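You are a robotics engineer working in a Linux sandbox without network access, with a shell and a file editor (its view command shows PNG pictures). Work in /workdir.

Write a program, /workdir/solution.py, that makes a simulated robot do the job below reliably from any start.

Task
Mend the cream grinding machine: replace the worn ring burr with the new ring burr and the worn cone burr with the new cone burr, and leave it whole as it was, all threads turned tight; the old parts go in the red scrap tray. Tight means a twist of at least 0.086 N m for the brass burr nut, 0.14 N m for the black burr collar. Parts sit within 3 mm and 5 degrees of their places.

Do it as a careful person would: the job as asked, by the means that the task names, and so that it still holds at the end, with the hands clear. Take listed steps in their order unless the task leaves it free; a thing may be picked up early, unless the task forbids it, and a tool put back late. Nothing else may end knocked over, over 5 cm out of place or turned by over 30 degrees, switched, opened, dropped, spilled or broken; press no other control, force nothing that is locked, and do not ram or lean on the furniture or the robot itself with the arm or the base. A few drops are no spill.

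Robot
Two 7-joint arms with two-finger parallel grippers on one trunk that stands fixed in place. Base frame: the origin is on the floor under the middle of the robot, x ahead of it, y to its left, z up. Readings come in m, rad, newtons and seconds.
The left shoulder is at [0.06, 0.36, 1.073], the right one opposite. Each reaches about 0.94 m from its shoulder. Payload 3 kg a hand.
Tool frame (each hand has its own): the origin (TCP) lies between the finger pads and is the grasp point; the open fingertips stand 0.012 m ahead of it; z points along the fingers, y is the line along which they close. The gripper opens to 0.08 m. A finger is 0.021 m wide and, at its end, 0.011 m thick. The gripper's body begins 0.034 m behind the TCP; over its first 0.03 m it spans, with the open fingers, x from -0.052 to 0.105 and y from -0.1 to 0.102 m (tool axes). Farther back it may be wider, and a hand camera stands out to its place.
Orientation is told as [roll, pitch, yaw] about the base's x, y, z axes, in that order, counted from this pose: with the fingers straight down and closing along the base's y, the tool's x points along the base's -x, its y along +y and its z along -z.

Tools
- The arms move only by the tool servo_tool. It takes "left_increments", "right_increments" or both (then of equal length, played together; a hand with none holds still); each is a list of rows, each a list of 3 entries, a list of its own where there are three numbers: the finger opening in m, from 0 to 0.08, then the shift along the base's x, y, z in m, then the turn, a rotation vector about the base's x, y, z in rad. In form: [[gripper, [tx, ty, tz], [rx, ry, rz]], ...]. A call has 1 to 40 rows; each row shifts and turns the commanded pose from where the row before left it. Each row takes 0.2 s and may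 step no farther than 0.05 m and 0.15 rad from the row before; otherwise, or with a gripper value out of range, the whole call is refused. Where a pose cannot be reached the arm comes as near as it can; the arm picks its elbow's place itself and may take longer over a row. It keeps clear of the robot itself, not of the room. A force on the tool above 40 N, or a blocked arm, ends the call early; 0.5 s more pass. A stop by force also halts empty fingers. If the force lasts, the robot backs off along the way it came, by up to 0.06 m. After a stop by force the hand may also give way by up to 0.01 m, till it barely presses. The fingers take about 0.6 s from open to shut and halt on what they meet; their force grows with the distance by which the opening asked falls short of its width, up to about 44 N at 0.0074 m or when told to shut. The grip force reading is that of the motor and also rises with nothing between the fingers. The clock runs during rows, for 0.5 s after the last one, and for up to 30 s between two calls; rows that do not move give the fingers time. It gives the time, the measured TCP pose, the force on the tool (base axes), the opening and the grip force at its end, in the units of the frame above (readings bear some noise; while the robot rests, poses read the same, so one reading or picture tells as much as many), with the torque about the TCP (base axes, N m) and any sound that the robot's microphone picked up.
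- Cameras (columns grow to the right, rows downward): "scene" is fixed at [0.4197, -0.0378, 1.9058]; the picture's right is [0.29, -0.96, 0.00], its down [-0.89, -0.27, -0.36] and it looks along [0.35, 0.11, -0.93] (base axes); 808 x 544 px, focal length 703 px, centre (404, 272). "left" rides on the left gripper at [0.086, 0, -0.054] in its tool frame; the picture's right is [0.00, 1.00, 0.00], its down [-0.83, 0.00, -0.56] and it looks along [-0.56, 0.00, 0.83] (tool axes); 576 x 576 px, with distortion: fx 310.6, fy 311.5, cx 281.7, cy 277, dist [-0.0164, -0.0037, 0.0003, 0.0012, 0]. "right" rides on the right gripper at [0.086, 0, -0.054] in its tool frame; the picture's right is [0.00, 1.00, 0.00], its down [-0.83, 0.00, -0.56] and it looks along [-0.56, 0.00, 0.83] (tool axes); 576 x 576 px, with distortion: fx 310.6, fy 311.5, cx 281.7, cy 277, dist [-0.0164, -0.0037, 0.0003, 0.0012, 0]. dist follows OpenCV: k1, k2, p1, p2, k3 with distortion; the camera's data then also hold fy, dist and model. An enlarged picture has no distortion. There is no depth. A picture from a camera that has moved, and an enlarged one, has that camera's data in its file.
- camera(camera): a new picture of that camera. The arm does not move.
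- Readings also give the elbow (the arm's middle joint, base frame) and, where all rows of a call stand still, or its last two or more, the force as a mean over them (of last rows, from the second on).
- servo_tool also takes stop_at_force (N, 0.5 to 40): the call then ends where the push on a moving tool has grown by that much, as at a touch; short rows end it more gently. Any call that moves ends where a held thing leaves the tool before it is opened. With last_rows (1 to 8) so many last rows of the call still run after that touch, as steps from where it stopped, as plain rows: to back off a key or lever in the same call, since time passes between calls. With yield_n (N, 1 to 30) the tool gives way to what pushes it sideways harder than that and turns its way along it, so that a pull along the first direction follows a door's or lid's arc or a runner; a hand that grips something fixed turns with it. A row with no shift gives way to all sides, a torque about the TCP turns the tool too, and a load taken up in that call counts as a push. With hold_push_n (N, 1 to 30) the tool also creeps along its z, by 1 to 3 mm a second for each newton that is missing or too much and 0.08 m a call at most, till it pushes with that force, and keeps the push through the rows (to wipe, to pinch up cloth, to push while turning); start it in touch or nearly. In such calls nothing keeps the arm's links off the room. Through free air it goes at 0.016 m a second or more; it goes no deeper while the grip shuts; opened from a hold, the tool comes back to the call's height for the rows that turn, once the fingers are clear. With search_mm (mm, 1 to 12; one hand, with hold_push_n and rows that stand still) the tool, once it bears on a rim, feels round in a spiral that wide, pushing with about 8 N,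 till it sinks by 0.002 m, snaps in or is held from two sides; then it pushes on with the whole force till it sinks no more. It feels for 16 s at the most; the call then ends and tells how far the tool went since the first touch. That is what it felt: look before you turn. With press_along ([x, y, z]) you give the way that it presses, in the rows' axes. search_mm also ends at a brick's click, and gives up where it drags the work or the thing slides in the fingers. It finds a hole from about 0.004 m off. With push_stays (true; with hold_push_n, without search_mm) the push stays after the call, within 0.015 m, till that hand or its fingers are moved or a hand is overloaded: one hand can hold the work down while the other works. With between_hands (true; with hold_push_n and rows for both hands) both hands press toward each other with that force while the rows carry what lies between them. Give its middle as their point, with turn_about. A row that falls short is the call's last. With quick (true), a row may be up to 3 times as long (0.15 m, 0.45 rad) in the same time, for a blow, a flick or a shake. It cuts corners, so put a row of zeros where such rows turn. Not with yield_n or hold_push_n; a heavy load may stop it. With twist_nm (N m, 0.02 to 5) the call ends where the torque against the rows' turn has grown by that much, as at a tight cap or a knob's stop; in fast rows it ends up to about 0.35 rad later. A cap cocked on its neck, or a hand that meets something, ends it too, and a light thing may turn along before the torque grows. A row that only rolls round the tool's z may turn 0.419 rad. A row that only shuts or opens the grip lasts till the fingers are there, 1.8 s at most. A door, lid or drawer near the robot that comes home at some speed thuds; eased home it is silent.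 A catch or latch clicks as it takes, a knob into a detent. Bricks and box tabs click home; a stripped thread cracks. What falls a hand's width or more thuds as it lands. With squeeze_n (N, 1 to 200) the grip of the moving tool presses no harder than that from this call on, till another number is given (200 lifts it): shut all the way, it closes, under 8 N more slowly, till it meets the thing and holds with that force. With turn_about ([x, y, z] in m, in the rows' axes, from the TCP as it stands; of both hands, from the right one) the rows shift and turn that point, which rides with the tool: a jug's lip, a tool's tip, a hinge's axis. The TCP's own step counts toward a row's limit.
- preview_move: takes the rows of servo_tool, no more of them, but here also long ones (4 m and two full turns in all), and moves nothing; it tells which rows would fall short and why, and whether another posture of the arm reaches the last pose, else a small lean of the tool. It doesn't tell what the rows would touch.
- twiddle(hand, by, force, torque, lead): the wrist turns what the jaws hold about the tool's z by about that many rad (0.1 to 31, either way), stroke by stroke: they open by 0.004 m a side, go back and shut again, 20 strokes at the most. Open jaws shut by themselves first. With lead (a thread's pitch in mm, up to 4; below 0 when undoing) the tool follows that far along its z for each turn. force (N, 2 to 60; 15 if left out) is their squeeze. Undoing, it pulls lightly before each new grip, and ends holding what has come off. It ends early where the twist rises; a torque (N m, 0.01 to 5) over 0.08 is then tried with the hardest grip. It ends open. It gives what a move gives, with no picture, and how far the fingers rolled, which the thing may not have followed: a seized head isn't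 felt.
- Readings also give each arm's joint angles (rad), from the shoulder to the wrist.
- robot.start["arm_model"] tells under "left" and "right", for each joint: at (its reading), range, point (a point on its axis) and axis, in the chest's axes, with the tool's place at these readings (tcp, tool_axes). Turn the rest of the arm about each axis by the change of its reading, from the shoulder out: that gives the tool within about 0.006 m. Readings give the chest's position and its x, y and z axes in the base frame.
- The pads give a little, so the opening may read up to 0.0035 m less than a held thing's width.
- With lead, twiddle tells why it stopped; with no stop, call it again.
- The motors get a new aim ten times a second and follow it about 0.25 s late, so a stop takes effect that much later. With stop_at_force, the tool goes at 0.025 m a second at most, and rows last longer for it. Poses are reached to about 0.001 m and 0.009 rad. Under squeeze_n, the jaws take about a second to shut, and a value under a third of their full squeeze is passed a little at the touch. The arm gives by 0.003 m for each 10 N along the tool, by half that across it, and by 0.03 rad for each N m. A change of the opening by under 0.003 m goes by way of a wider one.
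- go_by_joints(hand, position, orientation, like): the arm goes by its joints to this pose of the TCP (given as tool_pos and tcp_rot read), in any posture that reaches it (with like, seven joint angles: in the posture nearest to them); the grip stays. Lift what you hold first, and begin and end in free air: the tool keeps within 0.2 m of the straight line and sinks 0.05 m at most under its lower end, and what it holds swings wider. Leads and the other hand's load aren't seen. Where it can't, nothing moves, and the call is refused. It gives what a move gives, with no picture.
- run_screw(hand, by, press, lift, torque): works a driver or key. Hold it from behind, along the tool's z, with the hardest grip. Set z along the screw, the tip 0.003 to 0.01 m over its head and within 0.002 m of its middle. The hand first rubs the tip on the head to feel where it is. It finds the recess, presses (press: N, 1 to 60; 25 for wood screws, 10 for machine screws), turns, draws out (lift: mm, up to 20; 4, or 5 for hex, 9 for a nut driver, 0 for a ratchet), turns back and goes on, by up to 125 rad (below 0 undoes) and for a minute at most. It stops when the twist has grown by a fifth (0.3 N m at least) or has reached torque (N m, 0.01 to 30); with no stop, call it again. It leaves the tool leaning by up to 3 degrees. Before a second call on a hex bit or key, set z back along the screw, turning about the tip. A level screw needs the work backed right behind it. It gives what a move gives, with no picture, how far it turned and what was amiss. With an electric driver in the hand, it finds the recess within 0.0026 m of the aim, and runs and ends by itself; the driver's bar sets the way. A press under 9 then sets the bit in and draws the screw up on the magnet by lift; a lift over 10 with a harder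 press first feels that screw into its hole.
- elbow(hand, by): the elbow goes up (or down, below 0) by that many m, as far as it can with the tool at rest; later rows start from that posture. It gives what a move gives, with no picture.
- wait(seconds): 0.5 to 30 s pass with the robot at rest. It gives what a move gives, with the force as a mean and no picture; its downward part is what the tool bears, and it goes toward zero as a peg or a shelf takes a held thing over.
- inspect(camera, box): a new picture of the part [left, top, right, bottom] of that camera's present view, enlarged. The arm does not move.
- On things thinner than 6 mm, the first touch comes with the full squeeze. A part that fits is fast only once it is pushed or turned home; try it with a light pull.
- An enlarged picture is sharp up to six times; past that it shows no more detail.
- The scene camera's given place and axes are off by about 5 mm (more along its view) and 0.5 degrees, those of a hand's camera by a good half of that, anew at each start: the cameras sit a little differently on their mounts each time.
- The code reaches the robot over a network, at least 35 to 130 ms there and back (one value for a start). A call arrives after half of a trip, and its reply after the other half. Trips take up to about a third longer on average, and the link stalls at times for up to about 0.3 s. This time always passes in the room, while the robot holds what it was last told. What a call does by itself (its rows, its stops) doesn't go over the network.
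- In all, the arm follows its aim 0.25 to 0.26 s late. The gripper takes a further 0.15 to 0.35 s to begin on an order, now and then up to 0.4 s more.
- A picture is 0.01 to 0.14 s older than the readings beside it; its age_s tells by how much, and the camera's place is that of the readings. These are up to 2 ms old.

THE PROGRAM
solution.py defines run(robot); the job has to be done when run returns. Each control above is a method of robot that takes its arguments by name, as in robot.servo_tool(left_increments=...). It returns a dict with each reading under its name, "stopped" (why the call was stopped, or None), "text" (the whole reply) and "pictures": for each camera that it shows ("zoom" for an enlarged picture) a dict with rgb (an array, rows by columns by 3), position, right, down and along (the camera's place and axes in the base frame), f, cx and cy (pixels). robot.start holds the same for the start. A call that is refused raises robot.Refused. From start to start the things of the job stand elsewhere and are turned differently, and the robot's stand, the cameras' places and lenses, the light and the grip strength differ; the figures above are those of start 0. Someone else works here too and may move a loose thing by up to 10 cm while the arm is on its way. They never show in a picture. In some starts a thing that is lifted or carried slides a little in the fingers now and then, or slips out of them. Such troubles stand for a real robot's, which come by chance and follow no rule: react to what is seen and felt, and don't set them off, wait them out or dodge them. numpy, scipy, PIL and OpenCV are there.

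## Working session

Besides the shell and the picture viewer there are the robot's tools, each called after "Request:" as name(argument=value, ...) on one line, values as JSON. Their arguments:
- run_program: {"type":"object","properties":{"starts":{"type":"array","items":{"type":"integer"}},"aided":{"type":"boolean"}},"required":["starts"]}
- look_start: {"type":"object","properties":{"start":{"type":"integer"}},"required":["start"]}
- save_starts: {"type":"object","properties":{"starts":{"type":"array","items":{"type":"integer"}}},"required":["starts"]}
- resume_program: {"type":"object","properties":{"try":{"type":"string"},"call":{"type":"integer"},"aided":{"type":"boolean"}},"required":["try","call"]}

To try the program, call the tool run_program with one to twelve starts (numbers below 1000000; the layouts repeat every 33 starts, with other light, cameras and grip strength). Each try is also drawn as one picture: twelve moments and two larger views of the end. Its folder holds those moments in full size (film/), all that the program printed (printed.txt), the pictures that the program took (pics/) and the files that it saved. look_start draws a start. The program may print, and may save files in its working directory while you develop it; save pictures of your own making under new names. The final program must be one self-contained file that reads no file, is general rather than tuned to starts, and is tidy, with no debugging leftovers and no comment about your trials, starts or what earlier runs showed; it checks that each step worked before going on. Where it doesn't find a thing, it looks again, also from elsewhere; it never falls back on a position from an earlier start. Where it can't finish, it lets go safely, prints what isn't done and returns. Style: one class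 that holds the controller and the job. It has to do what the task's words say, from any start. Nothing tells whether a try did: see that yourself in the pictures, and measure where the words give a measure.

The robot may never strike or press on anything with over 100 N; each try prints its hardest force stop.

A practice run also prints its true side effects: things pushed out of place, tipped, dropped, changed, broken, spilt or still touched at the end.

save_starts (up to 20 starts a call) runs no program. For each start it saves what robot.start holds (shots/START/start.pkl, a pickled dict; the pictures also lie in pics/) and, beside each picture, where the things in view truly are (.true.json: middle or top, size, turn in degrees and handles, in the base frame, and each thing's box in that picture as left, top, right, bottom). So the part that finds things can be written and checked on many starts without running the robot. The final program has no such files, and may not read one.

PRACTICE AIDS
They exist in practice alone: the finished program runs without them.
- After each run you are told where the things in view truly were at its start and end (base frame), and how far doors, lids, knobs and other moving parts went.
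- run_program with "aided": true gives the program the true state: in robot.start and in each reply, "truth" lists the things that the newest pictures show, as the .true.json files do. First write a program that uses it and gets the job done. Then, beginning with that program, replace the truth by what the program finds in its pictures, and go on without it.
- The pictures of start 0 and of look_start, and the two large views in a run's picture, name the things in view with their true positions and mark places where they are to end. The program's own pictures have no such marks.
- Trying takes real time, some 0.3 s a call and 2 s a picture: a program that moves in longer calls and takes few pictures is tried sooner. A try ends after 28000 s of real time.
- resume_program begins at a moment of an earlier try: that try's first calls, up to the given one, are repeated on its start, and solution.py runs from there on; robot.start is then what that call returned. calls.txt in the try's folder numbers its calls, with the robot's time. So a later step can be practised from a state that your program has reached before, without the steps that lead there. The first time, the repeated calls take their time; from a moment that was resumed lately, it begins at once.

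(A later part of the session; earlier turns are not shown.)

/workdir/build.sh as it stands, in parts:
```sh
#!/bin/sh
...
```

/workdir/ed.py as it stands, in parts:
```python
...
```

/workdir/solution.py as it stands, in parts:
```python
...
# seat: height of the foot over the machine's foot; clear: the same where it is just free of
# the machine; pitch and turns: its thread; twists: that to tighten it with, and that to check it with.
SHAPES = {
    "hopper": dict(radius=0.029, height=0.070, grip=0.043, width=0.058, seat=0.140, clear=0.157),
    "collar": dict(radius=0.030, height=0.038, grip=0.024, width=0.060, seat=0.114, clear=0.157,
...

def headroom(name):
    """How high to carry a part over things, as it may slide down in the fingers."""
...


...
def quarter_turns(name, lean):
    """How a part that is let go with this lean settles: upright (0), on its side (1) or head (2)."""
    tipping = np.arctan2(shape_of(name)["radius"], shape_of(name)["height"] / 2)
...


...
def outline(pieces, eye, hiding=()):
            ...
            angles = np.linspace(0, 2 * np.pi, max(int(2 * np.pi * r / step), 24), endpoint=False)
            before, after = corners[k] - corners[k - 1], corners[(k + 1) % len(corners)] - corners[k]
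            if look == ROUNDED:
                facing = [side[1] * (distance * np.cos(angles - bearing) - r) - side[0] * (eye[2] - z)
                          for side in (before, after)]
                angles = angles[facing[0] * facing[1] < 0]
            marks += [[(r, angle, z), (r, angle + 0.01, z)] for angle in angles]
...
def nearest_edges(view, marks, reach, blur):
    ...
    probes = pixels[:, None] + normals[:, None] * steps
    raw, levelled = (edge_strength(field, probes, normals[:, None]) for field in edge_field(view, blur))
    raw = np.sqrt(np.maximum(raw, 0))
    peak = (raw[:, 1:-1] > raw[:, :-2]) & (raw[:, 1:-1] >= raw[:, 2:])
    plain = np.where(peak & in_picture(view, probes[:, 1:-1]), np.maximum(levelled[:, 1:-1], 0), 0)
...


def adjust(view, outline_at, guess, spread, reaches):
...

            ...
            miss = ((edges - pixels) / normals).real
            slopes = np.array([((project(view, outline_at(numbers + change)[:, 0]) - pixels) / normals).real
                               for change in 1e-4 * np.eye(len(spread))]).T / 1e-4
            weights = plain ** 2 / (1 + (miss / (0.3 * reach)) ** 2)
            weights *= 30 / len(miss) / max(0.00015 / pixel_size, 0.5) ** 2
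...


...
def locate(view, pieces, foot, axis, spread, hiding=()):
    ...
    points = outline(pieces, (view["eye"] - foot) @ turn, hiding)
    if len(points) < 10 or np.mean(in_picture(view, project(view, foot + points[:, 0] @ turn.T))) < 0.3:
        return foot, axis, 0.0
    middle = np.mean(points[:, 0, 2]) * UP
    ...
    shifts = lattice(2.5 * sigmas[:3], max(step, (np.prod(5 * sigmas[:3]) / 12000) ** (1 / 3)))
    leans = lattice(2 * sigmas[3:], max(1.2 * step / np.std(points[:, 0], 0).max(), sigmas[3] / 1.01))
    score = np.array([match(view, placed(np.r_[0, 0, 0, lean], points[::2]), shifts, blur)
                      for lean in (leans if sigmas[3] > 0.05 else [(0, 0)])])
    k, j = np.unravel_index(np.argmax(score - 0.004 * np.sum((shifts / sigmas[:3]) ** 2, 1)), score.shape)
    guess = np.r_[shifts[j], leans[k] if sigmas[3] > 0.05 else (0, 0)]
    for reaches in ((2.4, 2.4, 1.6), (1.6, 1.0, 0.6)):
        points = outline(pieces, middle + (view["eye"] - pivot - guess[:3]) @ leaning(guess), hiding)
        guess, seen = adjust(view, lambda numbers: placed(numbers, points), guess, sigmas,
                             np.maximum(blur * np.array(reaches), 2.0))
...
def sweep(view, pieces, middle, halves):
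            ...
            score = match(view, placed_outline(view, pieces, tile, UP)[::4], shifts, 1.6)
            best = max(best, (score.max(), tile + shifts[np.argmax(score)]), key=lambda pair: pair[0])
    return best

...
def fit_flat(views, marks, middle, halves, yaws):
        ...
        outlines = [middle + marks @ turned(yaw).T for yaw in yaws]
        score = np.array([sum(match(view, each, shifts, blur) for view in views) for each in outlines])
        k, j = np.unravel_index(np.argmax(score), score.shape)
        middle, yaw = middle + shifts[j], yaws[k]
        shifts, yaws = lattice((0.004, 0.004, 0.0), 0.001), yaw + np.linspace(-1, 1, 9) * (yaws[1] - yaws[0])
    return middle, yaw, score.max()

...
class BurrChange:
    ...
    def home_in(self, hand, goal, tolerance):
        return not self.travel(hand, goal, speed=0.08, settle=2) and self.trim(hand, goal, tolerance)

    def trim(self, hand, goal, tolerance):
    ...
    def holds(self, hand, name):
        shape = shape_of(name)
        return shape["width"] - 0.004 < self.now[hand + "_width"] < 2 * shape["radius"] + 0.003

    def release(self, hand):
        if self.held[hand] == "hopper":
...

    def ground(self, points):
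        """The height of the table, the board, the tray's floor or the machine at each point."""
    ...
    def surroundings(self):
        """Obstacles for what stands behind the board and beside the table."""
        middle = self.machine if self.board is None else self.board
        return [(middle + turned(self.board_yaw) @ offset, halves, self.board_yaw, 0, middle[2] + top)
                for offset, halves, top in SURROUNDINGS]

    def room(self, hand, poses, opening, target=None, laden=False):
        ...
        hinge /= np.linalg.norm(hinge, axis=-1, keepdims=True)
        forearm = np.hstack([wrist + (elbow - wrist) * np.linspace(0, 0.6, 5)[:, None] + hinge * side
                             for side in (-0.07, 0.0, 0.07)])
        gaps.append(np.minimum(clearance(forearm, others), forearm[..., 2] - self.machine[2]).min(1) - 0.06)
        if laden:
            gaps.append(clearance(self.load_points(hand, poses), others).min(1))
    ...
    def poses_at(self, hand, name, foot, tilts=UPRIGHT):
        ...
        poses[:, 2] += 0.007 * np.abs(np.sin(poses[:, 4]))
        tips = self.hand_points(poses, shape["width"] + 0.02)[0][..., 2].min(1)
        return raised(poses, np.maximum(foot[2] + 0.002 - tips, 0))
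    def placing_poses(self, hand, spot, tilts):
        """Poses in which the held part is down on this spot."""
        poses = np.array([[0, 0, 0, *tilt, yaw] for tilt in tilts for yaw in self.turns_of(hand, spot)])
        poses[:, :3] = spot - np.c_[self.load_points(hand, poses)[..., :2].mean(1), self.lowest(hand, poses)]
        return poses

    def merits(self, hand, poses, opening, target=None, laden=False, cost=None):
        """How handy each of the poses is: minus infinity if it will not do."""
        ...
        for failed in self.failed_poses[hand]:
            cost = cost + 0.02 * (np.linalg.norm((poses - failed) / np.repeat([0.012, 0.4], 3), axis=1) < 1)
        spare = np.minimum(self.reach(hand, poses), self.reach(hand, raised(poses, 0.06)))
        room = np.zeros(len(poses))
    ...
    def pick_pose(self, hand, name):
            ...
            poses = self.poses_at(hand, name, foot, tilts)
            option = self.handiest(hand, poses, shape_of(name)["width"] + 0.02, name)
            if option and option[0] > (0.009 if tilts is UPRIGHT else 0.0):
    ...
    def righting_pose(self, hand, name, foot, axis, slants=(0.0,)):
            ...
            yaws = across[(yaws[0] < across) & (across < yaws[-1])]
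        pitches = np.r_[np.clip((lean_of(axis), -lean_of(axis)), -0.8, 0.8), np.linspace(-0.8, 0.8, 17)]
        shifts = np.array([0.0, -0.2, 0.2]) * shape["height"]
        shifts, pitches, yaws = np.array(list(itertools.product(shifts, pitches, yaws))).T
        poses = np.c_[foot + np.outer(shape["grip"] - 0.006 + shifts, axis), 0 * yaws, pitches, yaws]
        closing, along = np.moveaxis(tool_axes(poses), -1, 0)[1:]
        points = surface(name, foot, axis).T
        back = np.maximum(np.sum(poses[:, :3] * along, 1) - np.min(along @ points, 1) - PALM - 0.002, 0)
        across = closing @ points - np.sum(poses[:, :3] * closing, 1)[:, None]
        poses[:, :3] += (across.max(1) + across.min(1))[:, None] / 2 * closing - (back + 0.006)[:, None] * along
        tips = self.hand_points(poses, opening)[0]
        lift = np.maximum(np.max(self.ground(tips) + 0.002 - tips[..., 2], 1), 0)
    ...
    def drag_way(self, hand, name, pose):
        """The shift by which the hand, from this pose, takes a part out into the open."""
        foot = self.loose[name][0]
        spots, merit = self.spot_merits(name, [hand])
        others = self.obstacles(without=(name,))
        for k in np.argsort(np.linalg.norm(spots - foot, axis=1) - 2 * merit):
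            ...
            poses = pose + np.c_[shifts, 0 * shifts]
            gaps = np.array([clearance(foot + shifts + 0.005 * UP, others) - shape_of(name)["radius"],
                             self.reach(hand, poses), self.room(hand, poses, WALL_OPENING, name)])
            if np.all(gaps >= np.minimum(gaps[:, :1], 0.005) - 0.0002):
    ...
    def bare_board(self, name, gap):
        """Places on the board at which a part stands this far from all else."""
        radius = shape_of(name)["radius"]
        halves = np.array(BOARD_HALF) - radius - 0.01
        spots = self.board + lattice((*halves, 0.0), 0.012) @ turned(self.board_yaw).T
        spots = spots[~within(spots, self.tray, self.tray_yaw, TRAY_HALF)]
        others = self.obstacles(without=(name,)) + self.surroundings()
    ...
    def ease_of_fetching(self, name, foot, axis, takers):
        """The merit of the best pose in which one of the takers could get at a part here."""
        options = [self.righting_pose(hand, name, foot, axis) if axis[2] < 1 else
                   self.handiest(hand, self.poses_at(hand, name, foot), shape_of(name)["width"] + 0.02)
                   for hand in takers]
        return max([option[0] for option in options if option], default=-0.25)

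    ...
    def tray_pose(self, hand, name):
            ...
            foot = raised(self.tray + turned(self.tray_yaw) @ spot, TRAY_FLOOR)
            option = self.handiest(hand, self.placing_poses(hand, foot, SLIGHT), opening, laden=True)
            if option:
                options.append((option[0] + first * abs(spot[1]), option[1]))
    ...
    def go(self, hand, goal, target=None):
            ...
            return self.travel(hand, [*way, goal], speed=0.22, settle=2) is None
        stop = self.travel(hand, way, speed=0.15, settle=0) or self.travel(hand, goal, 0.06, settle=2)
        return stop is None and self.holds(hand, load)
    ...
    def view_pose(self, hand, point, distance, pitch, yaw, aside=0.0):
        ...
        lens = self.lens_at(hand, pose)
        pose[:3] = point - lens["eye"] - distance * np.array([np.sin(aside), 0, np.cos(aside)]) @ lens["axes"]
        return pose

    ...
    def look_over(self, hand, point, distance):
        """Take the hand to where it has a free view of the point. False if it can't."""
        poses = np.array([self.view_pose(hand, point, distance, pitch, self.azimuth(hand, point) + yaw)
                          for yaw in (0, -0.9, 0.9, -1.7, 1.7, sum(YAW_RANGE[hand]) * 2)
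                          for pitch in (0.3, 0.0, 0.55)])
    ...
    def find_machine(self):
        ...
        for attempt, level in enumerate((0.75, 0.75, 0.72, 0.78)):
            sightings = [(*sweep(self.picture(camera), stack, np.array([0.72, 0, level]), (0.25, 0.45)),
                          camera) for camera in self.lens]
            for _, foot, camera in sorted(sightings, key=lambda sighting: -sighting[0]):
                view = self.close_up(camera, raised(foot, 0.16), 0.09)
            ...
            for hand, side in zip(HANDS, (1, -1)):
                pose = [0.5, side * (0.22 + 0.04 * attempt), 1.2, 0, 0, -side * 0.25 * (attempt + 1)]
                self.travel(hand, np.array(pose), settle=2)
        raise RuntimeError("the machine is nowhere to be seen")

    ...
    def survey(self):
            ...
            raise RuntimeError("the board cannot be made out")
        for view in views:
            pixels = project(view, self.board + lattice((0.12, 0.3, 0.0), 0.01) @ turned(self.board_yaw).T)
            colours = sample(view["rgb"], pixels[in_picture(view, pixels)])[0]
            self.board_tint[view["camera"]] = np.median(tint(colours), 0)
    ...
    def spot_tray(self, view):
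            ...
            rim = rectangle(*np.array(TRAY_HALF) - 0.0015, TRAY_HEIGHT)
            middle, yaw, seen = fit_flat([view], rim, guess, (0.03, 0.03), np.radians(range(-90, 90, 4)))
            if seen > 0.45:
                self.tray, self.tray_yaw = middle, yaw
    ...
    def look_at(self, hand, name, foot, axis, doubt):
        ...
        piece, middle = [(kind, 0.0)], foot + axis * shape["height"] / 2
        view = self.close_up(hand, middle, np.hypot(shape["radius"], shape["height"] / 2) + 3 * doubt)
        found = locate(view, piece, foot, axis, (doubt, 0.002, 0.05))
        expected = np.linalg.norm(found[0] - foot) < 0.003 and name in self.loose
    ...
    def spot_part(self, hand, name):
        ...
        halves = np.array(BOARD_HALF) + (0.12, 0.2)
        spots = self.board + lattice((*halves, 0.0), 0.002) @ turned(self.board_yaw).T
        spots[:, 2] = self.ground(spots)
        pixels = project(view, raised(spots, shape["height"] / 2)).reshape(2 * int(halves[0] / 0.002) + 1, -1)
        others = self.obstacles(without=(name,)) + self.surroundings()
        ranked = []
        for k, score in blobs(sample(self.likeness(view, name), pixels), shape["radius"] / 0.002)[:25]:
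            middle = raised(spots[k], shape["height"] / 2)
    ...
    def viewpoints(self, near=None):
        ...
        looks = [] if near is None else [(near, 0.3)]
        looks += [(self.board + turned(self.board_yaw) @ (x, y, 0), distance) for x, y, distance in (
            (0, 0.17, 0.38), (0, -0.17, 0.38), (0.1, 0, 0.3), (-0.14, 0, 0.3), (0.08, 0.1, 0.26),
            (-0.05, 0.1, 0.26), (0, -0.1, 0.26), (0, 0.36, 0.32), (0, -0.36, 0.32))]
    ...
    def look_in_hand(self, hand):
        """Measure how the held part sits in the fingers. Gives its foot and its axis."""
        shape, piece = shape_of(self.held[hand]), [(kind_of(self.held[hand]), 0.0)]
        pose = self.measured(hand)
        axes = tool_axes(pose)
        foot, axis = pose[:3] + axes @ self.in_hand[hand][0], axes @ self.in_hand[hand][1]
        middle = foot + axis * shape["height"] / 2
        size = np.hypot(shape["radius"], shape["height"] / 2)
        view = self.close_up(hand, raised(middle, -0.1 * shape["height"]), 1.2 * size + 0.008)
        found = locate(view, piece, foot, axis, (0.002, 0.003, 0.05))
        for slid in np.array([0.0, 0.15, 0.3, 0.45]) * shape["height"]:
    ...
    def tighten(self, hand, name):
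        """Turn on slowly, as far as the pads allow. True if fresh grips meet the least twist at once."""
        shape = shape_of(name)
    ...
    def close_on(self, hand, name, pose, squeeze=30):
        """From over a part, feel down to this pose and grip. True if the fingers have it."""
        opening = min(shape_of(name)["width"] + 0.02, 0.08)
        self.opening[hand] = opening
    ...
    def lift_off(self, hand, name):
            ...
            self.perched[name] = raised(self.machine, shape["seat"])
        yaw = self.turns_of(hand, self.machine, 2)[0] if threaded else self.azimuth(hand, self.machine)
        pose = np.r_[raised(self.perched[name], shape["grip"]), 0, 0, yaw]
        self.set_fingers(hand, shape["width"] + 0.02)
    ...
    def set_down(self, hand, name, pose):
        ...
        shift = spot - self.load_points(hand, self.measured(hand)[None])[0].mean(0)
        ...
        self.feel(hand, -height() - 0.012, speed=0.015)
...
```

```bash
cd /workdir && python3 - <<'EOF'
from ed import *
sub(H, """# the machine; pitch and turns: its thread; twists: that to tighten it with, and that to check it with.
""", """# the machine; pitch and turns: its thread; twists: that to tighten it with, and that to check
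# it with; bore: radius of its opening at the top; mouth: that of the opening in its foot.
""")
sub(H, '''"""How a part that is let go with this lean settles: upright (0), on its side (1) or head (2)."""''',
 '''"""How a part let go with this lean settles: upright (0), on its side (1) or its head (2)."""''')
sub(P, """            before, after = corners[k] - corners[k - 1], corners[(k + 1) % len(corners)] - corners[k]
            if look == ROUNDED:
                facing = [side[1] * (distance * np.cos(angles - bearing) - r) - side[0] * (eye[2] - z)
                          for side in (before, after)]
""", """            before = corners[k] - corners[k - 1]
            after = corners[(k + 1) % len(corners)] - corners[k]
            if look == ROUNDED:
                outside = distance * np.cos(angles - bearing) - r
                facing = [side[1] * outside - side[0] * (eye[2] - z) for side in (before, after)]
""")
sub(P, """    raw, levelled = (edge_strength(field, probes, normals[:, None]) for field in edge_field(view, blur))
""", """    raw, levelled = (edge_strength(field, probes, normals[:, None])
                     for field in edge_field(view, blur))
""")
sub(P, """            slopes = np.array([((project(view, outline_at(numbers + change)[:, 0]) - pixels) / normals).real
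                               for change in 1e-4 * np.eye(len(spread))]).T / 1e-4
""", """            nudged = np.array([project(view, outline_at(numbers + change)[:, 0])
                               for change in 1e-4 * np.eye(len(spread))])
            slopes = ((nudged - pixels) / normals).real.T / 1e-4
""")
sub(P, """    if len(points) < 10 or np.mean(in_picture(view, project(view, foot + points[:, 0] @ turn.T))) < 0.3:
""", """    if len(points) < 10 \\
            or np.mean(in_picture(view, project(view, foot + points[:, 0] @ turn.T))) < 0.3:
""")
sub(P, """    leans = lattice(2 * sigmas[3:], max(1.2 * step / np.std(points[:, 0], 0).max(), sigmas[3] / 1.01))
    score = np.array([match(view, placed(np.r_[0, 0, 0, lean], points[::2]), shifts, blur)
                      for lean in (leans if sigmas[3] > 0.05 else [(0, 0)])])
    k, j = np.unravel_index(np.argmax(score - 0.004 * np.sum((shifts / sigmas[:3]) ** 2, 1)), score.shape)
    guess = np.r_[shifts[j], leans[k] if sigmas[3] > 0.05 else (0, 0)]
    for reaches in ((2.4, 2.4, 1.6), (1.6, 1.0, 0.6)):
        points = outline(pieces, middle + (view["eye"] - pivot - guess[:3]) @ leaning(guess), hiding)
""", """    lean_step = max(1.2 * step / np.std(points[:, 0], 0).max(), sigmas[3] / 1.01)
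    leans = lattice(2 * sigmas[3:], lean_step) if sigmas[3] > 0.05 else [(0, 0)]
    score = np.array([match(view, placed(np.r_[0, 0, 0, lean], points[::2]), shifts, blur)
                      for lean in leans]) - 0.004 * np.sum((shifts / sigmas[:3]) ** 2, 1)
    k, j = np.unravel_index(np.argmax(score), score.shape)
    guess = np.r_[shifts[j], leans[k]]
    for reaches in ((2.4, 2.4, 1.6), (1.6, 1.0, 0.6)):
        eye = middle + (view["eye"] - pivot - guess[:3]) @ leaning(guess)
        points = outline(pieces, eye, hiding)
""")
sub(P, """            best = max(best, (score.max(), tile + shifts[np.argmax(score)]), key=lambda pair: pair[0])
""", """            if score.max() > best[0]:
                best = (score.max(), tile + shifts[np.argmax(score)])
""")
sub(P, """        score = np.array([sum(match(view, each, shifts, blur) for view in views) for each in outlines])
""", """        score = np.array([sum(match(view, each, shifts, blur) for view in views)
                          for each in outlines])
""")
sub(P, """        shifts, yaws = lattice((0.004, 0.004, 0.0), 0.001), yaw + np.linspace(-1, 1, 9) * (yaws[1] - yaws[0])
""", """        shifts = lattice((0.004, 0.004, 0.0), 0.001)
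        yaws = yaw + np.linspace(-1, 1, 9) * (yaws[1] - yaws[0])
""")
sub(M, """        return not self.travel(hand, goal, speed=0.08, settle=2) and self.trim(hand, goal, tolerance)
""", """        return not self.travel(hand, goal, 0.08, settle=2) and self.trim(hand, goal, tolerance)
""")
sub(L, """                shape = shape_of(name)
                found += [(end, (0, 0), 0, shape["radius"], end[2] + shape["radius"] * np.hypot(*axis[:2]))
                          for end in (foot, foot + axis * shape["height"])]
""", """                radius = shape_of(name)["radius"]
                found += [(end, (0, 0), 0, radius, end[2] + radius * np.hypot(*axis[:2]))
                          for end in (foot, foot + axis * shape_of(name)["height"])]
""")
sub(L, """        middle = self.machine if self.board is None else self.board
        return [(middle + turned(self.board_yaw) @ offset, halves, self.board_yaw, 0, middle[2] + top)
""", """        middle, yaw = self.machine if self.board is None else self.board, self.board_yaw
        return [(middle + turned(yaw) @ offset, halves, yaw, 0, middle[2] + top)
""")
sub(L, """        forearm = np.hstack([wrist + (elbow - wrist) * np.linspace(0, 0.6, 5)[:, None] + hinge * side
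                             for side in (-0.07, 0.0, 0.07)])
        gaps.append(np.minimum(clearance(forearm, others), forearm[..., 2] - self.machine[2]).min(1) - 0.06)
""", """        bone = wrist + (elbow - wrist) * np.linspace(0, 0.6, 5)[:, None]
        forearm = np.hstack([bone + hinge * side for side in (-0.07, 0.0, 0.07)])
        gaps += [clearance(forearm, others).min(1) - 0.06,
                 forearm[..., 2].min(1) - self.machine[2] - 0.06]
""")
sub(L, """        poses = np.array([[0, 0, 0, *tilt, yaw] for tilt in tilts for yaw in self.turns_of(hand, spot)])
        poses[:, :3] = spot - np.c_[self.load_points(hand, poses)[..., :2].mean(1), self.lowest(hand, poses)]
""", """        poses = np.array([[0, 0, 0, *tilt, yaw]
                          for tilt in tilts for yaw in self.turns_of(hand, spot)])
        middles = self.load_points(hand, poses)[..., :2].mean(1)
        poses[:, :3] = spot - np.c_[middles, self.lowest(hand, poses)]
""")
sub(L, """            cost = cost + 0.02 * (np.linalg.norm((poses - failed) / np.repeat([0.012, 0.4], 3), axis=1) < 1)
""", """            alike = np.linalg.norm((poses - failed) / np.repeat([0.012, 0.4], 3), axis=1) < 1
            cost = cost + 0.02 * alike
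""")
sub(L, """        pitches = np.r_[np.clip((lean_of(axis), -lean_of(axis)), -0.8, 0.8), np.linspace(-0.8, 0.8, 17)]
""", """        pitches = np.clip([lean_of(axis), -lean_of(axis), *np.linspace(-0.8, 0.8, 17)], -0.8, 0.8)
""")
sub(L, """        poses = np.c_[foot + np.outer(shape["grip"] - 0.006 + shifts, axis), 0 * yaws, pitches, yaws]
        closing, along = np.moveaxis(tool_axes(poses), -1, 0)[1:]
        points = surface(name, foot, axis).T
        back = np.maximum(np.sum(poses[:, :3] * along, 1) - np.min(along @ points, 1) - PALM - 0.002, 0)
        across = closing @ points - np.sum(poses[:, :3] * closing, 1)[:, None]
        poses[:, :3] += (across.max(1) + across.min(1))[:, None] / 2 * closing - (back + 0.006)[:, None] * along
""", """        places = foot + np.outer(shape["grip"] - 0.006 + shifts, axis)
        poses = np.c_[places, 0 * yaws, pitches, yaws]
        closing, along = np.moveaxis(tool_axes(poses), -1, 0)[1:]
        points = surface(name, foot, axis).T
        back = np.maximum(np.sum(places * along, 1) - np.min(along @ points, 1) - PALM - 0.002, 0)
        across = closing @ points - np.sum(places * closing, 1)[:, None]
        poses[:, :3] += (across.max(1) + across.min(1))[:, None] / 2 * closing \\
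            - (back + 0.006)[:, None] * along
""")
sub(L, """        foot = self.loose[name][0]
        spots, merit = self.spot_merits(name, [hand])
""", """        foot, radius = self.loose[name][0], shape_of(name)["radius"]
        spots, merit = self.spot_merits(name, [hand])
""")
sub(L, """others) - shape_of(name)["radius"],
""", """others) - radius,
""")
sub(L, """        options = [self.righting_pose(hand, name, foot, axis) if axis[2] < 1 else
                   self.handiest(hand, self.poses_at(hand, name, foot), shape_of(name)["width"] + 0.02)
                   for hand in takers]
""", """        options = [self.righting_pose(hand, name, foot, axis) if axis[2] < 1 else
                   self.handiest(hand, self.poses_at(hand, name, foot), gape(name))
                   for hand in takers]
""")
sub(H, """def headroom(name):""", '''def gape(name):
    """The opening with which the fingers go round a part."""
    return shape_of(name)["width"] + 0.02


def headroom(name):''')
sub(L, """            option = self.handiest(hand, self.placing_poses(hand, foot, SLIGHT), opening, laden=True)
""", """            poses = self.placing_poses(hand, foot, SLIGHT)
            option = self.handiest(hand, poses, opening, laden=True)
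""")
sub(L, """self.travel(hand, way, speed=0.15, settle=0) or""", """self.travel(hand, way, 0.15, settle=0) or""")
sub(E, """        pose[:3] = point - lens["eye"] - distance * np.array([np.sin(aside), 0, np.cos(aside)]) @ lens["axes"]
""", """        sight = np.array([np.sin(aside), 0, np.cos(aside)]) @ lens["axes"]
        pose[:3] = point - lens["eye"] - distance * sight
""")
sub(E, """        poses = np.array([self.view_pose(hand, point, distance, pitch, self.azimuth(hand, point) + yaw)
""", """        ahead = self.azimuth(hand, point)
        poses = np.array([self.view_pose(hand, point, distance, pitch, ahead + yaw)
""")
sub(E, """            sightings = [(*sweep(self.picture(camera), stack, np.array([0.72, 0, level]), (0.25, 0.45)),
                          camera) for camera in self.lens]
""", """            ahead = np.array([0.72, 0, level])
            sightings = [(*sweep(self.picture(camera), stack, ahead, (0.25, 0.45)), camera)
                         for camera in self.lens]
""")
sub(E, """                pose = [0.5, side * (0.22 + 0.04 * attempt), 1.2, 0, 0, -side * 0.25 * (attempt + 1)]
                self.travel(hand, np.array(pose), settle=2)
""", """                aside, yaw = side * (0.2 + 0.02 * attempt), -side * 0.25 * (attempt + 1)
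                self.travel(hand, np.array([0.58, aside, 1.22, 0, 0, yaw]), settle=2)
""")
sub(E, """        for view in views:
            pixels = project(view, self.board + lattice((0.12, 0.3, 0.0), 0.01) @ turned(self.board_yaw).T)
""", """        for view in views:
            pixels = project(view, self.on_board(lattice((0.12, 0.3, 0.0), 0.01)))
""")
sub(E, """            middle, yaw, seen = fit_flat([view], rim, guess, (0.03, 0.03), np.radians(range(-90, 90, 4)))
""", """            yaws = np.radians(range(-90, 90, 4))
            middle, yaw, seen = fit_flat([view], rim, guess, (0.03, 0.03), yaws)
""")
sub(E, """        view = self.close_up(hand, middle, np.hypot(shape["radius"], shape["height"] / 2) + 3 * doubt)
""", """        view = self.close_up(hand, middle, size_of(name) + 3 * doubt)
""")
sub(E, """        shape, piece = shape_of(self.held[hand]), [(kind_of(self.held[hand]), 0.0)]
""", """        name = self.held[hand]
        shape, piece = shape_of(name), [(kind_of(name), 0.0)]
""")
sub(E, """        middle = foot + axis * shape["height"] / 2
        size = np.hypot(shape["radius"], shape["height"] / 2)
        view = self.close_up(hand, raised(middle, -0.1 * shape["height"]), 1.2 * size + 0.008)
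""", """        middle = raised(foot + axis * shape["height"] / 2, -0.1 * shape["height"])
        view = self.close_up(hand, middle, 1.2 * size_of(name) + 0.008)
""")
sub(H, """def gape(name):""", '''def size_of(name):
    """The radius of the ball round a part."""
    return np.hypot(shape_of(name)["radius"], shape_of(name)["height"] / 2)


def gape(name):''')
sub(E, """        spots = self.board + lattice((*halves, 0.0), 0.002) @ turned(self.board_yaw).T
        spots[:, 2] = self.ground(spots)
        pixels = project(view, raised(spots, shape["height"] / 2)).reshape(2 * int(halves[0] / 0.002) + 1, -1)
""", """        spots = self.on_board(lattice((*halves, 0.0), 0.002))
        spots[:, 2] = self.ground(spots)
        pixels = project(view, raised(spots, shape["height"] / 2))
        chart = sample(self.likeness(view, name), pixels.reshape(2 * int(halves[0] / 0.002) + 1, -1))
""".replace("""        chart = sample(self.likeness(view, name), pixels.reshape(2 * int(halves[0] / 0.002) + 1, -1))
""", """        rows = 2 * int(halves[0] / 0.002) + 1
        chart = sample(self.likeness(view, name), pixels.reshape(rows, -1))
"""))
sub(E, """blobs(sample(self.likeness(view, name), pixels), shape""", """blobs(chart, shape""")
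sub(E, """        looks += [(self.board + turned(self.board_yaw) @ (x, y, 0), distance) for x, y, distance in (
""", """        looks += [(self.on_board((x, y, 0)), distance) for x, y, distance in (
""")
sub(L, """        spots = self.board + lattice((*halves, 0.0), 0.012) @ turned(self.board_yaw).T
""", """        spots = self.on_board(lattice((*halves, 0.0), 0.012))
""")
sub(L, """    def ground(self, points):""", '''    def on_board(self, points):
        """Points given in the board's frame, in the base frame."""
        return self.board + points @ turned(self.board_yaw).T

    def ground(self, points):''')
sub(J, '''"""Turn on slowly, as far as the pads allow. True if fresh grips meet the least twist at once."""''',
 '''"""Turn on slowly, as far as the pads allow. True if new grips meet the twist at once."""''')
sub(J, """            free = free and not self.feel(hand, pose[2] + height - self.measured(hand)[2], 4.0, 0.025) \\
""", """            change = pose[2] + height - self.measured(hand)[2]
            free = free and not self.feel(hand, change, 4.0, 0.025) \\
""")
sub(J, """        yaw = self.turns_of(hand, self.machine, 2)[0] if threaded else self.azimuth(hand, self.machine)
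""", """        yaw = self.azimuth(hand, self.machine) + (YAW_RANGE[hand][0] if threaded else 0.0)
""")
sub(J, """        self.travel(hand, self.within_reach(hand, self.aim[hand] + np.r_[shift[:2], 0, 0, 0, 0]), 0.06)
""", """        over = self.aim[hand] + np.r_[shift[:2], 0, 0, 0, 0]
        self.travel(hand, self.within_reach(hand, over), 0.06)
""")
sub(J, """        home = pose[2] - shape["clear"] + shape["seat"] + shape.get("pitch", 0) * shape.get("turns", 0)
""", """        landing = shape["seat"] + shape.get("pitch", 0) * shape.get("turns", 0)
        home = pose[2] - shape["clear"] + landing
""")
sub(J, """                home = self.measured(hand)[2] - self.look_in_hand(hand)[0][2] \\
                    + self.machine[2] + shape["seat"] + shape.get("pitch", 0) * shape.get("turns", 0)
""", """                foot, _ = self.look_in_hand(hand)
                home = self.measured(hand)[2] - foot[2] + self.machine[2] + landing
""")
sub(J, '''"""Take a part once towards the "board", the "tray" or the "machine", and see where it is."""''',
 '''"""Take a part once towards the "board", "tray" or "machine", and see where it is."""''')
for f in (L, J):
    s = open(f).read()
    s = s.replace('min(shape_of(name)["width"] + 0.02, 0.08)', 'gape(name)').replace('shape_of(name)["width"] + 0.02', 'gape(name)').replace('shape["width"] + 0.02', 'gape(name)')
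    open(f, 'w').write(s)
EOF
sh build.sh final; awk 'length>100 {print FILENAME":"FNR":"$0}' src/[0-4]*.py; grep -n "gape" solution.py; python3 - <<'EOF'
# unused locals / undefined names
import ast,builtins
t=ast.parse(open('/workdir/solution.py').read())
for f in ast.walk(t):
    if isinstance(f,ast.FunctionDef):
        st={n.id for n in ast.walk(f) if isinstance(n,ast.Name) and isinstance(n.ctx,ast.Store)}|{a.arg for a in f.args.args}
        ld={n.id for n in ast.walk(f) if isinstance(n,ast.Name) and isinstance(n.ctx,ast.Load)}
        u=st-ld-{'_','self'}
        if u: print(f.name,u)
src=open('/workdir/solution.py').read()
import re
for f in ast.walk(t):
    if isinstance(f,ast.FunctionDef) and len(re.findall(r'\b'+f.name+r'\b',src))<2: print('unused',f.name)
for n in t.body:
    if isinstance(n,ast.Assign):
        for x in ast.walk(n.targets[0]):
            if isinstance(x,ast.Name) and len(re.findall(r'\b'+x.id+r'\b',src))<2: print('unused',x.id)
EOF
```

```text
168:def gape(name):
788:        tips = self.hand_points(poses, gape(name))[0][..., 2].min(1)
826:            option = self.handiest(hand, poses, gape(name), name)
836:        opening = gape(name)
951:                   self.handiest(hand, self.poses_at(hand, name, foot), gape(name))
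967:                here = self.merits(hand, poses, gape(name), cost=0.0)
1462:        opening = gape(name)
1482:        self.set_fingers(hand, gape(name))
1489:            self.set_fingers(hand, gape(name))
1512:        pose = self.approach(hand, name, self.pick_pose, gape(name))
unused __init__
unused SHARP
```

Request:
run_program(starts=[300,301,302,303,304,305,307,308,311,313,314,329])

```text
start 300: the program ran to its end; ended at 1070 s after 622 calls; force stops 0; side effects: none; picture: runs/025_start300/film.png
truly, at the start (base frame, m): new cone burr middle [0.75, 0.104, 0.764], turned 14.0 degrees; new ring burr middle [0.692, 0.204, 0.764], turned -130.0 degrees; bean hopper middle [0.763, -0.04, 0.923], turned -90.0 degrees; black burr collar middle [0.763, -0.04, 0.885], turned -90.0 degrees; walnut hopper lid middle [0.763, -0.04, 0.955], turned -90.0 degrees; scrap top [0.858, -0.285, 0.756], turned -90.0 degrees
truly, at the end (base frame, m): bean hopper middle [0.762, -0.04, 0.923], turned -88.0 degrees; black burr collar middle [0.762, -0.04, 0.885], turned 113.0 degrees; walnut hopper lid middle [0.762, -0.04, 0.955], turned -88.0 degrees; worn ring burr middle [0.858, -0.324, 0.768], turned -40.0 degrees; worn cone burr middle [0.839, -0.261, 0.768], turned -119.0 degrees; scrap top [0.858, -0.285, 0.756], turned -90.0 degrees
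the nut holds against a twist of 0.11 N m or more
the new ring slipped out of the right hand
the collar holds against a twist of 0.17 N m or more
the machine is mended

start 301: the program ran to its end; ended at 920 s after 542 calls; force stops 0; side effects: none; picture: runs/025_start301/film.png
truly, at the start (base frame, m): new cone burr middle [0.744, 0.211, 0.764], turned -43.0 degrees; new ring burr middle [0.825, 0.164, 0.764], turned -152.0 degrees; bean hopper middle [0.763, -0.04, 0.923], turned -90.0 degrees; black burr collar middle [0.763, -0.04, 0.885], turned -90.0 degrees; walnut hopper lid middle [0.763, -0.04, 0.955], turned -90.0 degrees; scrap top [0.858, -0.285, 0.756], turned -90.0 degrees; cream grinding machine middle [0.745, -0.041, 0.826], turned -90.0 degrees
truly, at the end (base frame, m): bean hopper middle [0.763, -0.04, 0.923], turned -92.0 degrees; black burr collar middle [0.763, -0.04, 0.885], turned 114.0 degrees; walnut hopper lid middle [0.763, -0.04, 0.955], turned -92.0 degrees; worn ring burr middle [0.856, -0.321, 0.768], turned 153.0 degrees; worn cone burr middle [0.84, -0.258, 0.768], turned -119.0 degrees; scrap top [0.858, -0.285, 0.756], turned -90.0 degrees
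the nut holds against a twist of 0.11 N m or more
the new ring slipped out of the left hand
the new ring slipped out of the right hand
the collar holds against a twist of 0.17 N m or more
the machine is mended

start 302: the program ran to its end; ended at 838 s after 458 calls; force stops 0; side effects: none; picture: runs/025_start302/film.png
truly, at the start (base frame, m): new cone burr middle [0.759, 0.021, 0.764], turned -59.0 degrees; new ring burr middle [0.813, 0.113, 0.764], turned -168.0 degrees; bean hopper middle [0.713, -0.09, 0.923], turned -90.0 degrees; black burr collar middle [0.713, -0.09, 0.885], turned -90.0 degrees; walnut hopper lid middle [0.713, -0.09, 0.955], turned -90.0 degrees; scrap top [0.808, -0.335, 0.756], turned -90.0 degrees
truly, at the end (base frame, m): bean hopper middle [0.712, -0.09, 0.923], turned -90.0 degrees; black burr collar middle [0.713, -0.09, 0.885], turned 75.0 degrees; walnut hopper lid middle [0.712, -0.09, 0.955], turned -90.0 degrees; worn ring burr middle [0.811, -0.3, 0.768], turned 157.0 degrees; worn cone burr middle [0.808, -0.362, 0.768], turned -27.0 degrees; scrap top [0.808, -0.335, 0.756], turned -90.0 degrees
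the nut holds against a twist of 0.11 N m or more
the collar holds against a twist of 0.17 N m or more
the machine is mended

start 303: the program ran to its end; ended at 913 s after 542 calls; force stops 0; side effects: none; picture: runs/025_start303/film.png
truly, at the start (base frame, m): new cone burr middle [0.833, 0.067, 0.764], turned 75.0 degrees; new ring burr middle [0.732, 0.213, 0.764], turned -129.0 degrees; bean hopper middle [0.763, -0.04, 0.923], turned -90.0 degrees; black burr collar middle [0.763, -0.04, 0.885], turned -90.0 degrees; walnut hopper lid middle [0.763, -0.04, 0.955], turned -90.0 degrees; scrap top [0.858, -0.285, 0.756], turned -90.0 degrees; cream grinding machine middle [0.745, -0.041, 0.826], turned -90.0 degrees
truly, at the end (base frame, m): bean hopper middle [0.763, -0.04, 0.923], turned -91.0 degrees; black burr collar middle [0.763, -0.04, 0.885], turned 114.0 degrees; walnut hopper lid middle [0.763, -0.04, 0.955], turned -91.0 degrees; worn ring burr middle [0.857, -0.326, 0.768], turned -40.0 degrees; worn cone burr middle [0.842, -0.26, 0.768], turned -119.0 degrees; scrap top [0.858, -0.285, 0.756], turned -90.0 degrees
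the nut holds against a twist of 0.11 N m or more
the collar holds against a twist of 0.17 N m or more
the machine is mended

start 304: the program ran to its end; ended at 1045 s after 601 calls; force stops 0; side effects: none; picture: runs/025_start304/film.png
truly, at the start (base frame, m): new cone burr middle [0.7, 0.257, 0.764], turned -103.0 degrees; new ring burr middle [0.836, 0.172, 0.764], turned -38.0 degrees; bean hopper middle [0.713, 0.01, 0.923], turned -90.0 degrees; black burr collar middle [0.713, 0.01, 0.885], turned -90.0 degrees; walnut hopper lid middle [0.713, 0.01, 0.955], turned -90.0 degrees; scrap top [0.808, -0.235, 0.756], turned -90.0 degrees; cream grinding machine middle [0.695, 0.009, 0.826], turned -90.0 degrees
truly, at the end (base frame, m): bean hopper middle [0.713, 0.01, 0.923], turned -90.0 degrees; black burr collar middle [0.713, 0.01, 0.885], turned 78.0 degrees; walnut hopper lid middle [0.713, 0.01, 0.955], turned -90.0 degrees; worn ring burr middle [0.808, -0.198, 0.768], turned -35.0 degrees; worn cone burr middle [0.806, -0.262, 0.768], turned 153.0 degrees; scrap top [0.808, -0.235, 0.756], turned -90.0 degrees
the nut slipped out of the right hand
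the nut slipped out of the right hand
the nut slipped out of the right hand
the nut holds against a twist of 0.11 N m or more
the collar holds against a twist of 0.17 N m or more
the machine is mended

start 305: the program ran to its end; ended at 816 s after 462 calls; force stops 0; side effects: none; picture: runs/025_start305/film.png
truly, at the start (base frame, m): new cone burr middle [0.606, 0.157, 0.764], turned -78.0 degrees; new ring burr middle [0.662, 0.211, 0.764], turned -3.0 degrees; bean hopper middle [0.713, 0.01, 0.923], turned -90.0 degrees; black burr collar middle [0.713, 0.01, 0.885], turned -90.0 degrees; walnut hopper lid middle [0.713, 0.01, 0.955], turned -90.0 degrees; scrap top [0.808, -0.235, 0.756], turned -90.0 degrees; cream grinding machine middle [0.695, 0.01, 0.826], turned -90.0 degrees
truly, at the end (base frame, m): bean hopper middle [0.713, 0.01, 0.923], turned -90.0 degrees; black burr collar middle [0.713, 0.01, 0.885], turned 109.0 degrees; walnut hopper lid middle [0.713, 0.01, 0.955], turned -90.0 degrees; worn ring burr middle [0.805, -0.271, 0.768], turned 152.0 degrees; worn cone burr middle [0.806, -0.209, 0.768], turned -37.0 degrees; scrap top [0.808, -0.235, 0.756], turned -90.0 degrees
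the nut holds against a twist of 0.11 N m or more
the collar holds against a twist of 0.17 N m or more
the machine is mended

start 307: the program ran to its end; ended at 822 s after 500 calls; force stops 0; side effects: none; picture: runs/025_start307/film.png
truly, at the start (base frame, m): new cone burr middle [0.765, 0.15, 0.764], turned -60.0 degrees; new ring burr middle [0.785, 0.217, 0.764], turned 0.0 degrees; bean hopper middle [0.713, -0.04, 0.923], turned -90.0 degrees; black burr collar middle [0.713, -0.04, 0.885], turned -90.0 degrees; walnut hopper lid middle [0.713, -0.04, 0.955], turned -90.0 degrees; scrap top [0.808, -0.285, 0.756], turned -90.0 degrees
truly, at the end (base frame, m): bean hopper middle [0.713, -0.04, 0.923], turned -90.0 degrees; black burr collar middle [0.713, -0.04, 0.885], turned 76.0 degrees; walnut hopper lid middle [0.713, -0.04, 0.955], turned -90.0 degrees; worn ring burr middle [0.805, -0.32, 0.768], turned -27.0 degrees; worn cone burr middle [0.806, -0.257, 0.768], turned 156.0 degrees; scrap top [0.808, -0.285, 0.756], turned -90.0 degrees
the nut holds against a twist of 0.11 N m or more
the collar holds against a twist of 0.17 N m or more
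the machine is mended

start 308: the program ran to its end; ended at 800 s after 474 calls; force stops 0; side effects: none; picture: runs/025_start308/film.png
truly, at the start (base frame, m): new cone burr middle [0.596, 0.075, 0.764], turned 108.0 degrees; new ring burr middle [0.688, 0.149, 0.764], turned 8.0 degrees; bean hopper middle [0.713, -0.09, 0.923], turned -90.0 degrees; black burr collar middle [0.713, -0.09, 0.885], turned -90.0 degrees; walnut hopper lid middle [0.713, -0.09, 0.955], turned -90.0 degrees; scrap top [0.808, -0.335, 0.756], turned -90.0 degrees
truly, at the end (base frame, m): bean hopper middle [0.713, -0.09, 0.923], turned -91.0 degrees; black burr collar middle [0.713, -0.09, 0.885], turned -23.0 degrees; walnut hopper lid middle [0.713, -0.09, 0.955], turned -91.0 degrees; worn ring burr middle [0.808, -0.3, 0.768], turned 157.0 degrees; worn cone burr middle [0.807, -0.363, 0.768], turned -27.0 degrees; scrap top [0.808, -0.335, 0.756], turned -90.0 degrees
the nut holds against a twist of 0.11 N m or more
the collar holds against a twist of 0.17 N m or more
the machine is mended

start 311: the program ran to its end; ended at 975 s after 541 calls; force stops 0; side effects: none; picture: runs/025_start311/film.png
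truly, at the start (base frame, m): new cone burr middle [0.629, 0.177, 0.764], turned -151.0 degrees; new ring burr middle [0.844, 0.131, 0.764], turned 36.0 degrees; bean hopper middle [0.713, 0.01, 0.923], turned -90.0 degrees; black burr collar middle [0.713, 0.01, 0.885], turned -90.0 degrees; walnut hopper lid middle [0.713, 0.01, 0.955], turned -90.0 degrees; scrap top [0.808, -0.235, 0.756], turned -90.0 degrees; cream grinding machine middle [0.695, 0.009, 0.826], turned -90.0 degrees; red scrap tray middle [0.808, -0.235, 0.765], turned -90.0 degrees
truly, at the end (base frame, m): bean hopper middle [0.713, 0.009, 0.923], turned -89.0 degrees; black burr collar middle [0.713, 0.009, 0.885], turned 114.0 degrees; walnut hopper lid middle [0.713, 0.009, 0.955], turned -89.0 degrees; worn ring burr middle [0.807, -0.272, 0.768], turned 152.0 degrees; worn cone burr middle [0.809, -0.209, 0.768], turned -36.0 degrees; scrap top [0.808, -0.235, 0.756], turned -90.0 degrees
the nut holds against a twist of 0.11 N m or more
the collar holds against a twist of 0.17 N m or more
the hopper slipped out of the right hand
the machine is mended

start 313: the program ran to its end; ended at 788 s after 441 calls; force stops 0; side effects: none; picture: runs/025_start313/film.png
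truly, at the start (base frame, m): new cone burr middle [0.61, 0.107, 0.764], turned -24.0 degrees; new ring burr middle [0.695, 0.246, 0.764], turned 72.0 degrees; bean hopper middle [0.713, 0.01, 0.923], turned -90.0 degrees; black burr collar middle [0.713, 0.01, 0.885], turned -90.0 degrees; walnut hopper lid middle [0.713, 0.01, 0.955], turned -90.0 degrees; scrap top [0.808, -0.235, 0.756], turned -90.0 degrees
truly, at the end (base frame, m): bean hopper middle [0.713, 0.01, 0.923], turned -91.0 degrees; black burr collar middle [0.713, 0.01, 0.885], turned 117.0 degrees; walnut hopper lid middle [0.713, 0.01, 0.955], turned -91.0 degrees; worn ring burr middle [0.808, -0.27, 0.768], turned 152.0 degrees; worn cone burr middle [0.808, -0.209, 0.768], turned -35.0 degrees; scrap top [0.808, -0.235, 0.756], turned -90.0 degrees
the nut holds against a twist of 0.11 N m or more
the collar holds against a twist of 0.17 N m or more
the machine is mended

start 314: the program ran to its end; ended at 875 s after 483 calls; force stops 0; side effects: none; picture: runs/025_start314/film.png
truly, at the start (base frame, m): new cone burr middle [0.611, 0.202, 0.764], turned 51.0 degrees; new ring burr middle [0.831, 0.114, 0.764], turned -46.0 degrees; bean hopper middle [0.713, 0.01, 0.923], turned -90.0 degrees; black burr collar middle [0.713, 0.01, 0.885], turned -90.0 degrees; walnut hopper lid middle [0.713, 0.01, 0.955], turned -90.0 degrees; scrap top [0.808, -0.235, 0.756], turned -90.0 degrees
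truly, at the end (base frame, m): bean hopper middle [0.712, 0.01, 0.923], turned -90.0 degrees; black burr collar middle [0.713, 0.01, 0.885], turned 113.0 degrees; walnut hopper lid middle [0.712, 0.01, 0.955], turned -90.0 degrees; worn ring burr middle [0.808, -0.271, 0.768], turned 152.0 degrees; worn cone burr middle [0.808, -0.208, 0.768], turned -37.0 degrees; scrap top [0.808, -0.235, 0.756], turned -90.0 degrees
the nut holds against a twist of 0.11 N m or more
the collar holds against a twist of 0.17 N m or more
the machine is mended

start 329: the program ran to its end; ended at 1056 s after 580 calls; force stops 0; side effects: none; picture: runs/025_start329/film.png
truly, at the start (base frame, m): new cone burr middle [0.806, 0.061, 0.764], turned 150.0 degrees; new ring burr middle [0.799, 0.177, 0.764], turned -113.0 degrees; bean hopper middle [0.763, -0.04, 0.923], turned -90.0 degrees; black burr collar middle [0.763, -0.04, 0.885], turned -90.0 degrees; walnut hopper lid middle [0.763, -0.04, 0.955], turned -90.0 degrees; scrap top [0.858, -0.285, 0.756], turned -90.0 degrees
truly, at the end (base frame, m): bean hopper middle [0.763, -0.04, 0.923], turned -91.0 degrees; black burr collar middle [0.763, -0.04, 0.885], turned 114.0 degrees; walnut hopper lid middle [0.763, -0.04, 0.955], turned -91.0 degrees; worn ring burr middle [0.857, -0.32, 0.768], turned -23.0 degrees; worn cone burr middle [0.839, -0.257, 0.768], turned -118.0 degrees; scrap top [0.858, -0.285, 0.756], turned -90.0 degrees
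the nut slipped out of the right hand
the new cone slipped out of the left hand
the nut holds against a twist of 0.11 N m or more
the collar holds against a twist of 0.17 N m or more
the machine is mended
```

```bash
cd /workdir && cmp solution.py runs/025_start300/solution.py && echo same && cp solution.py old/final_025.py && ls runs/025_start300 runs/025_start300/film && ls runs/025_start300/pics | wc -l && sed -n '1,6p' runs/025_start300/calls.txt | cut -c1-300; grep -c "" runs/025_*/calls.txt; grep -il "leant\|blocked" runs/025_*/calls.txt; df -h /workdir | tail -1
```

```text
same
runs/025_start300:
calls.txt
film
film.png
pics
printed.txt
solution.py

runs/025_start300/film:
00_0s.png
01_31s.png
02_73s.png
03_126s.png
04_176s.png
05_248s.png
06_351s.png
07_484s.png
08_637s.png
09_789s.png
10_924s.png
11_1070s.png
202
1 0.1 s camera
2 3.5 s camera
3 5.5 s camera
4 7.6 s inspect
5 9.5 s servo_tool
6 11.9 s servo_tool
runs/025_start300/calls.txt:622
runs/025_start301/calls.txt:542
runs/025_start302/calls.txt:458
runs/025_start303/calls.txt:542
runs/025_start304/calls.txt:601
runs/025_start305/calls.txt:462
runs/025_start307/calls.txt:500
runs/025_start308/calls.txt:474
runs/025_start311/calls.txt:541
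runs/025_start313/calls.txt:441
runs/025_start314/calls.txt:483
runs/025_start329/calls.txt:580
/dev/vda        252G  3.2G   78G   4% /
```

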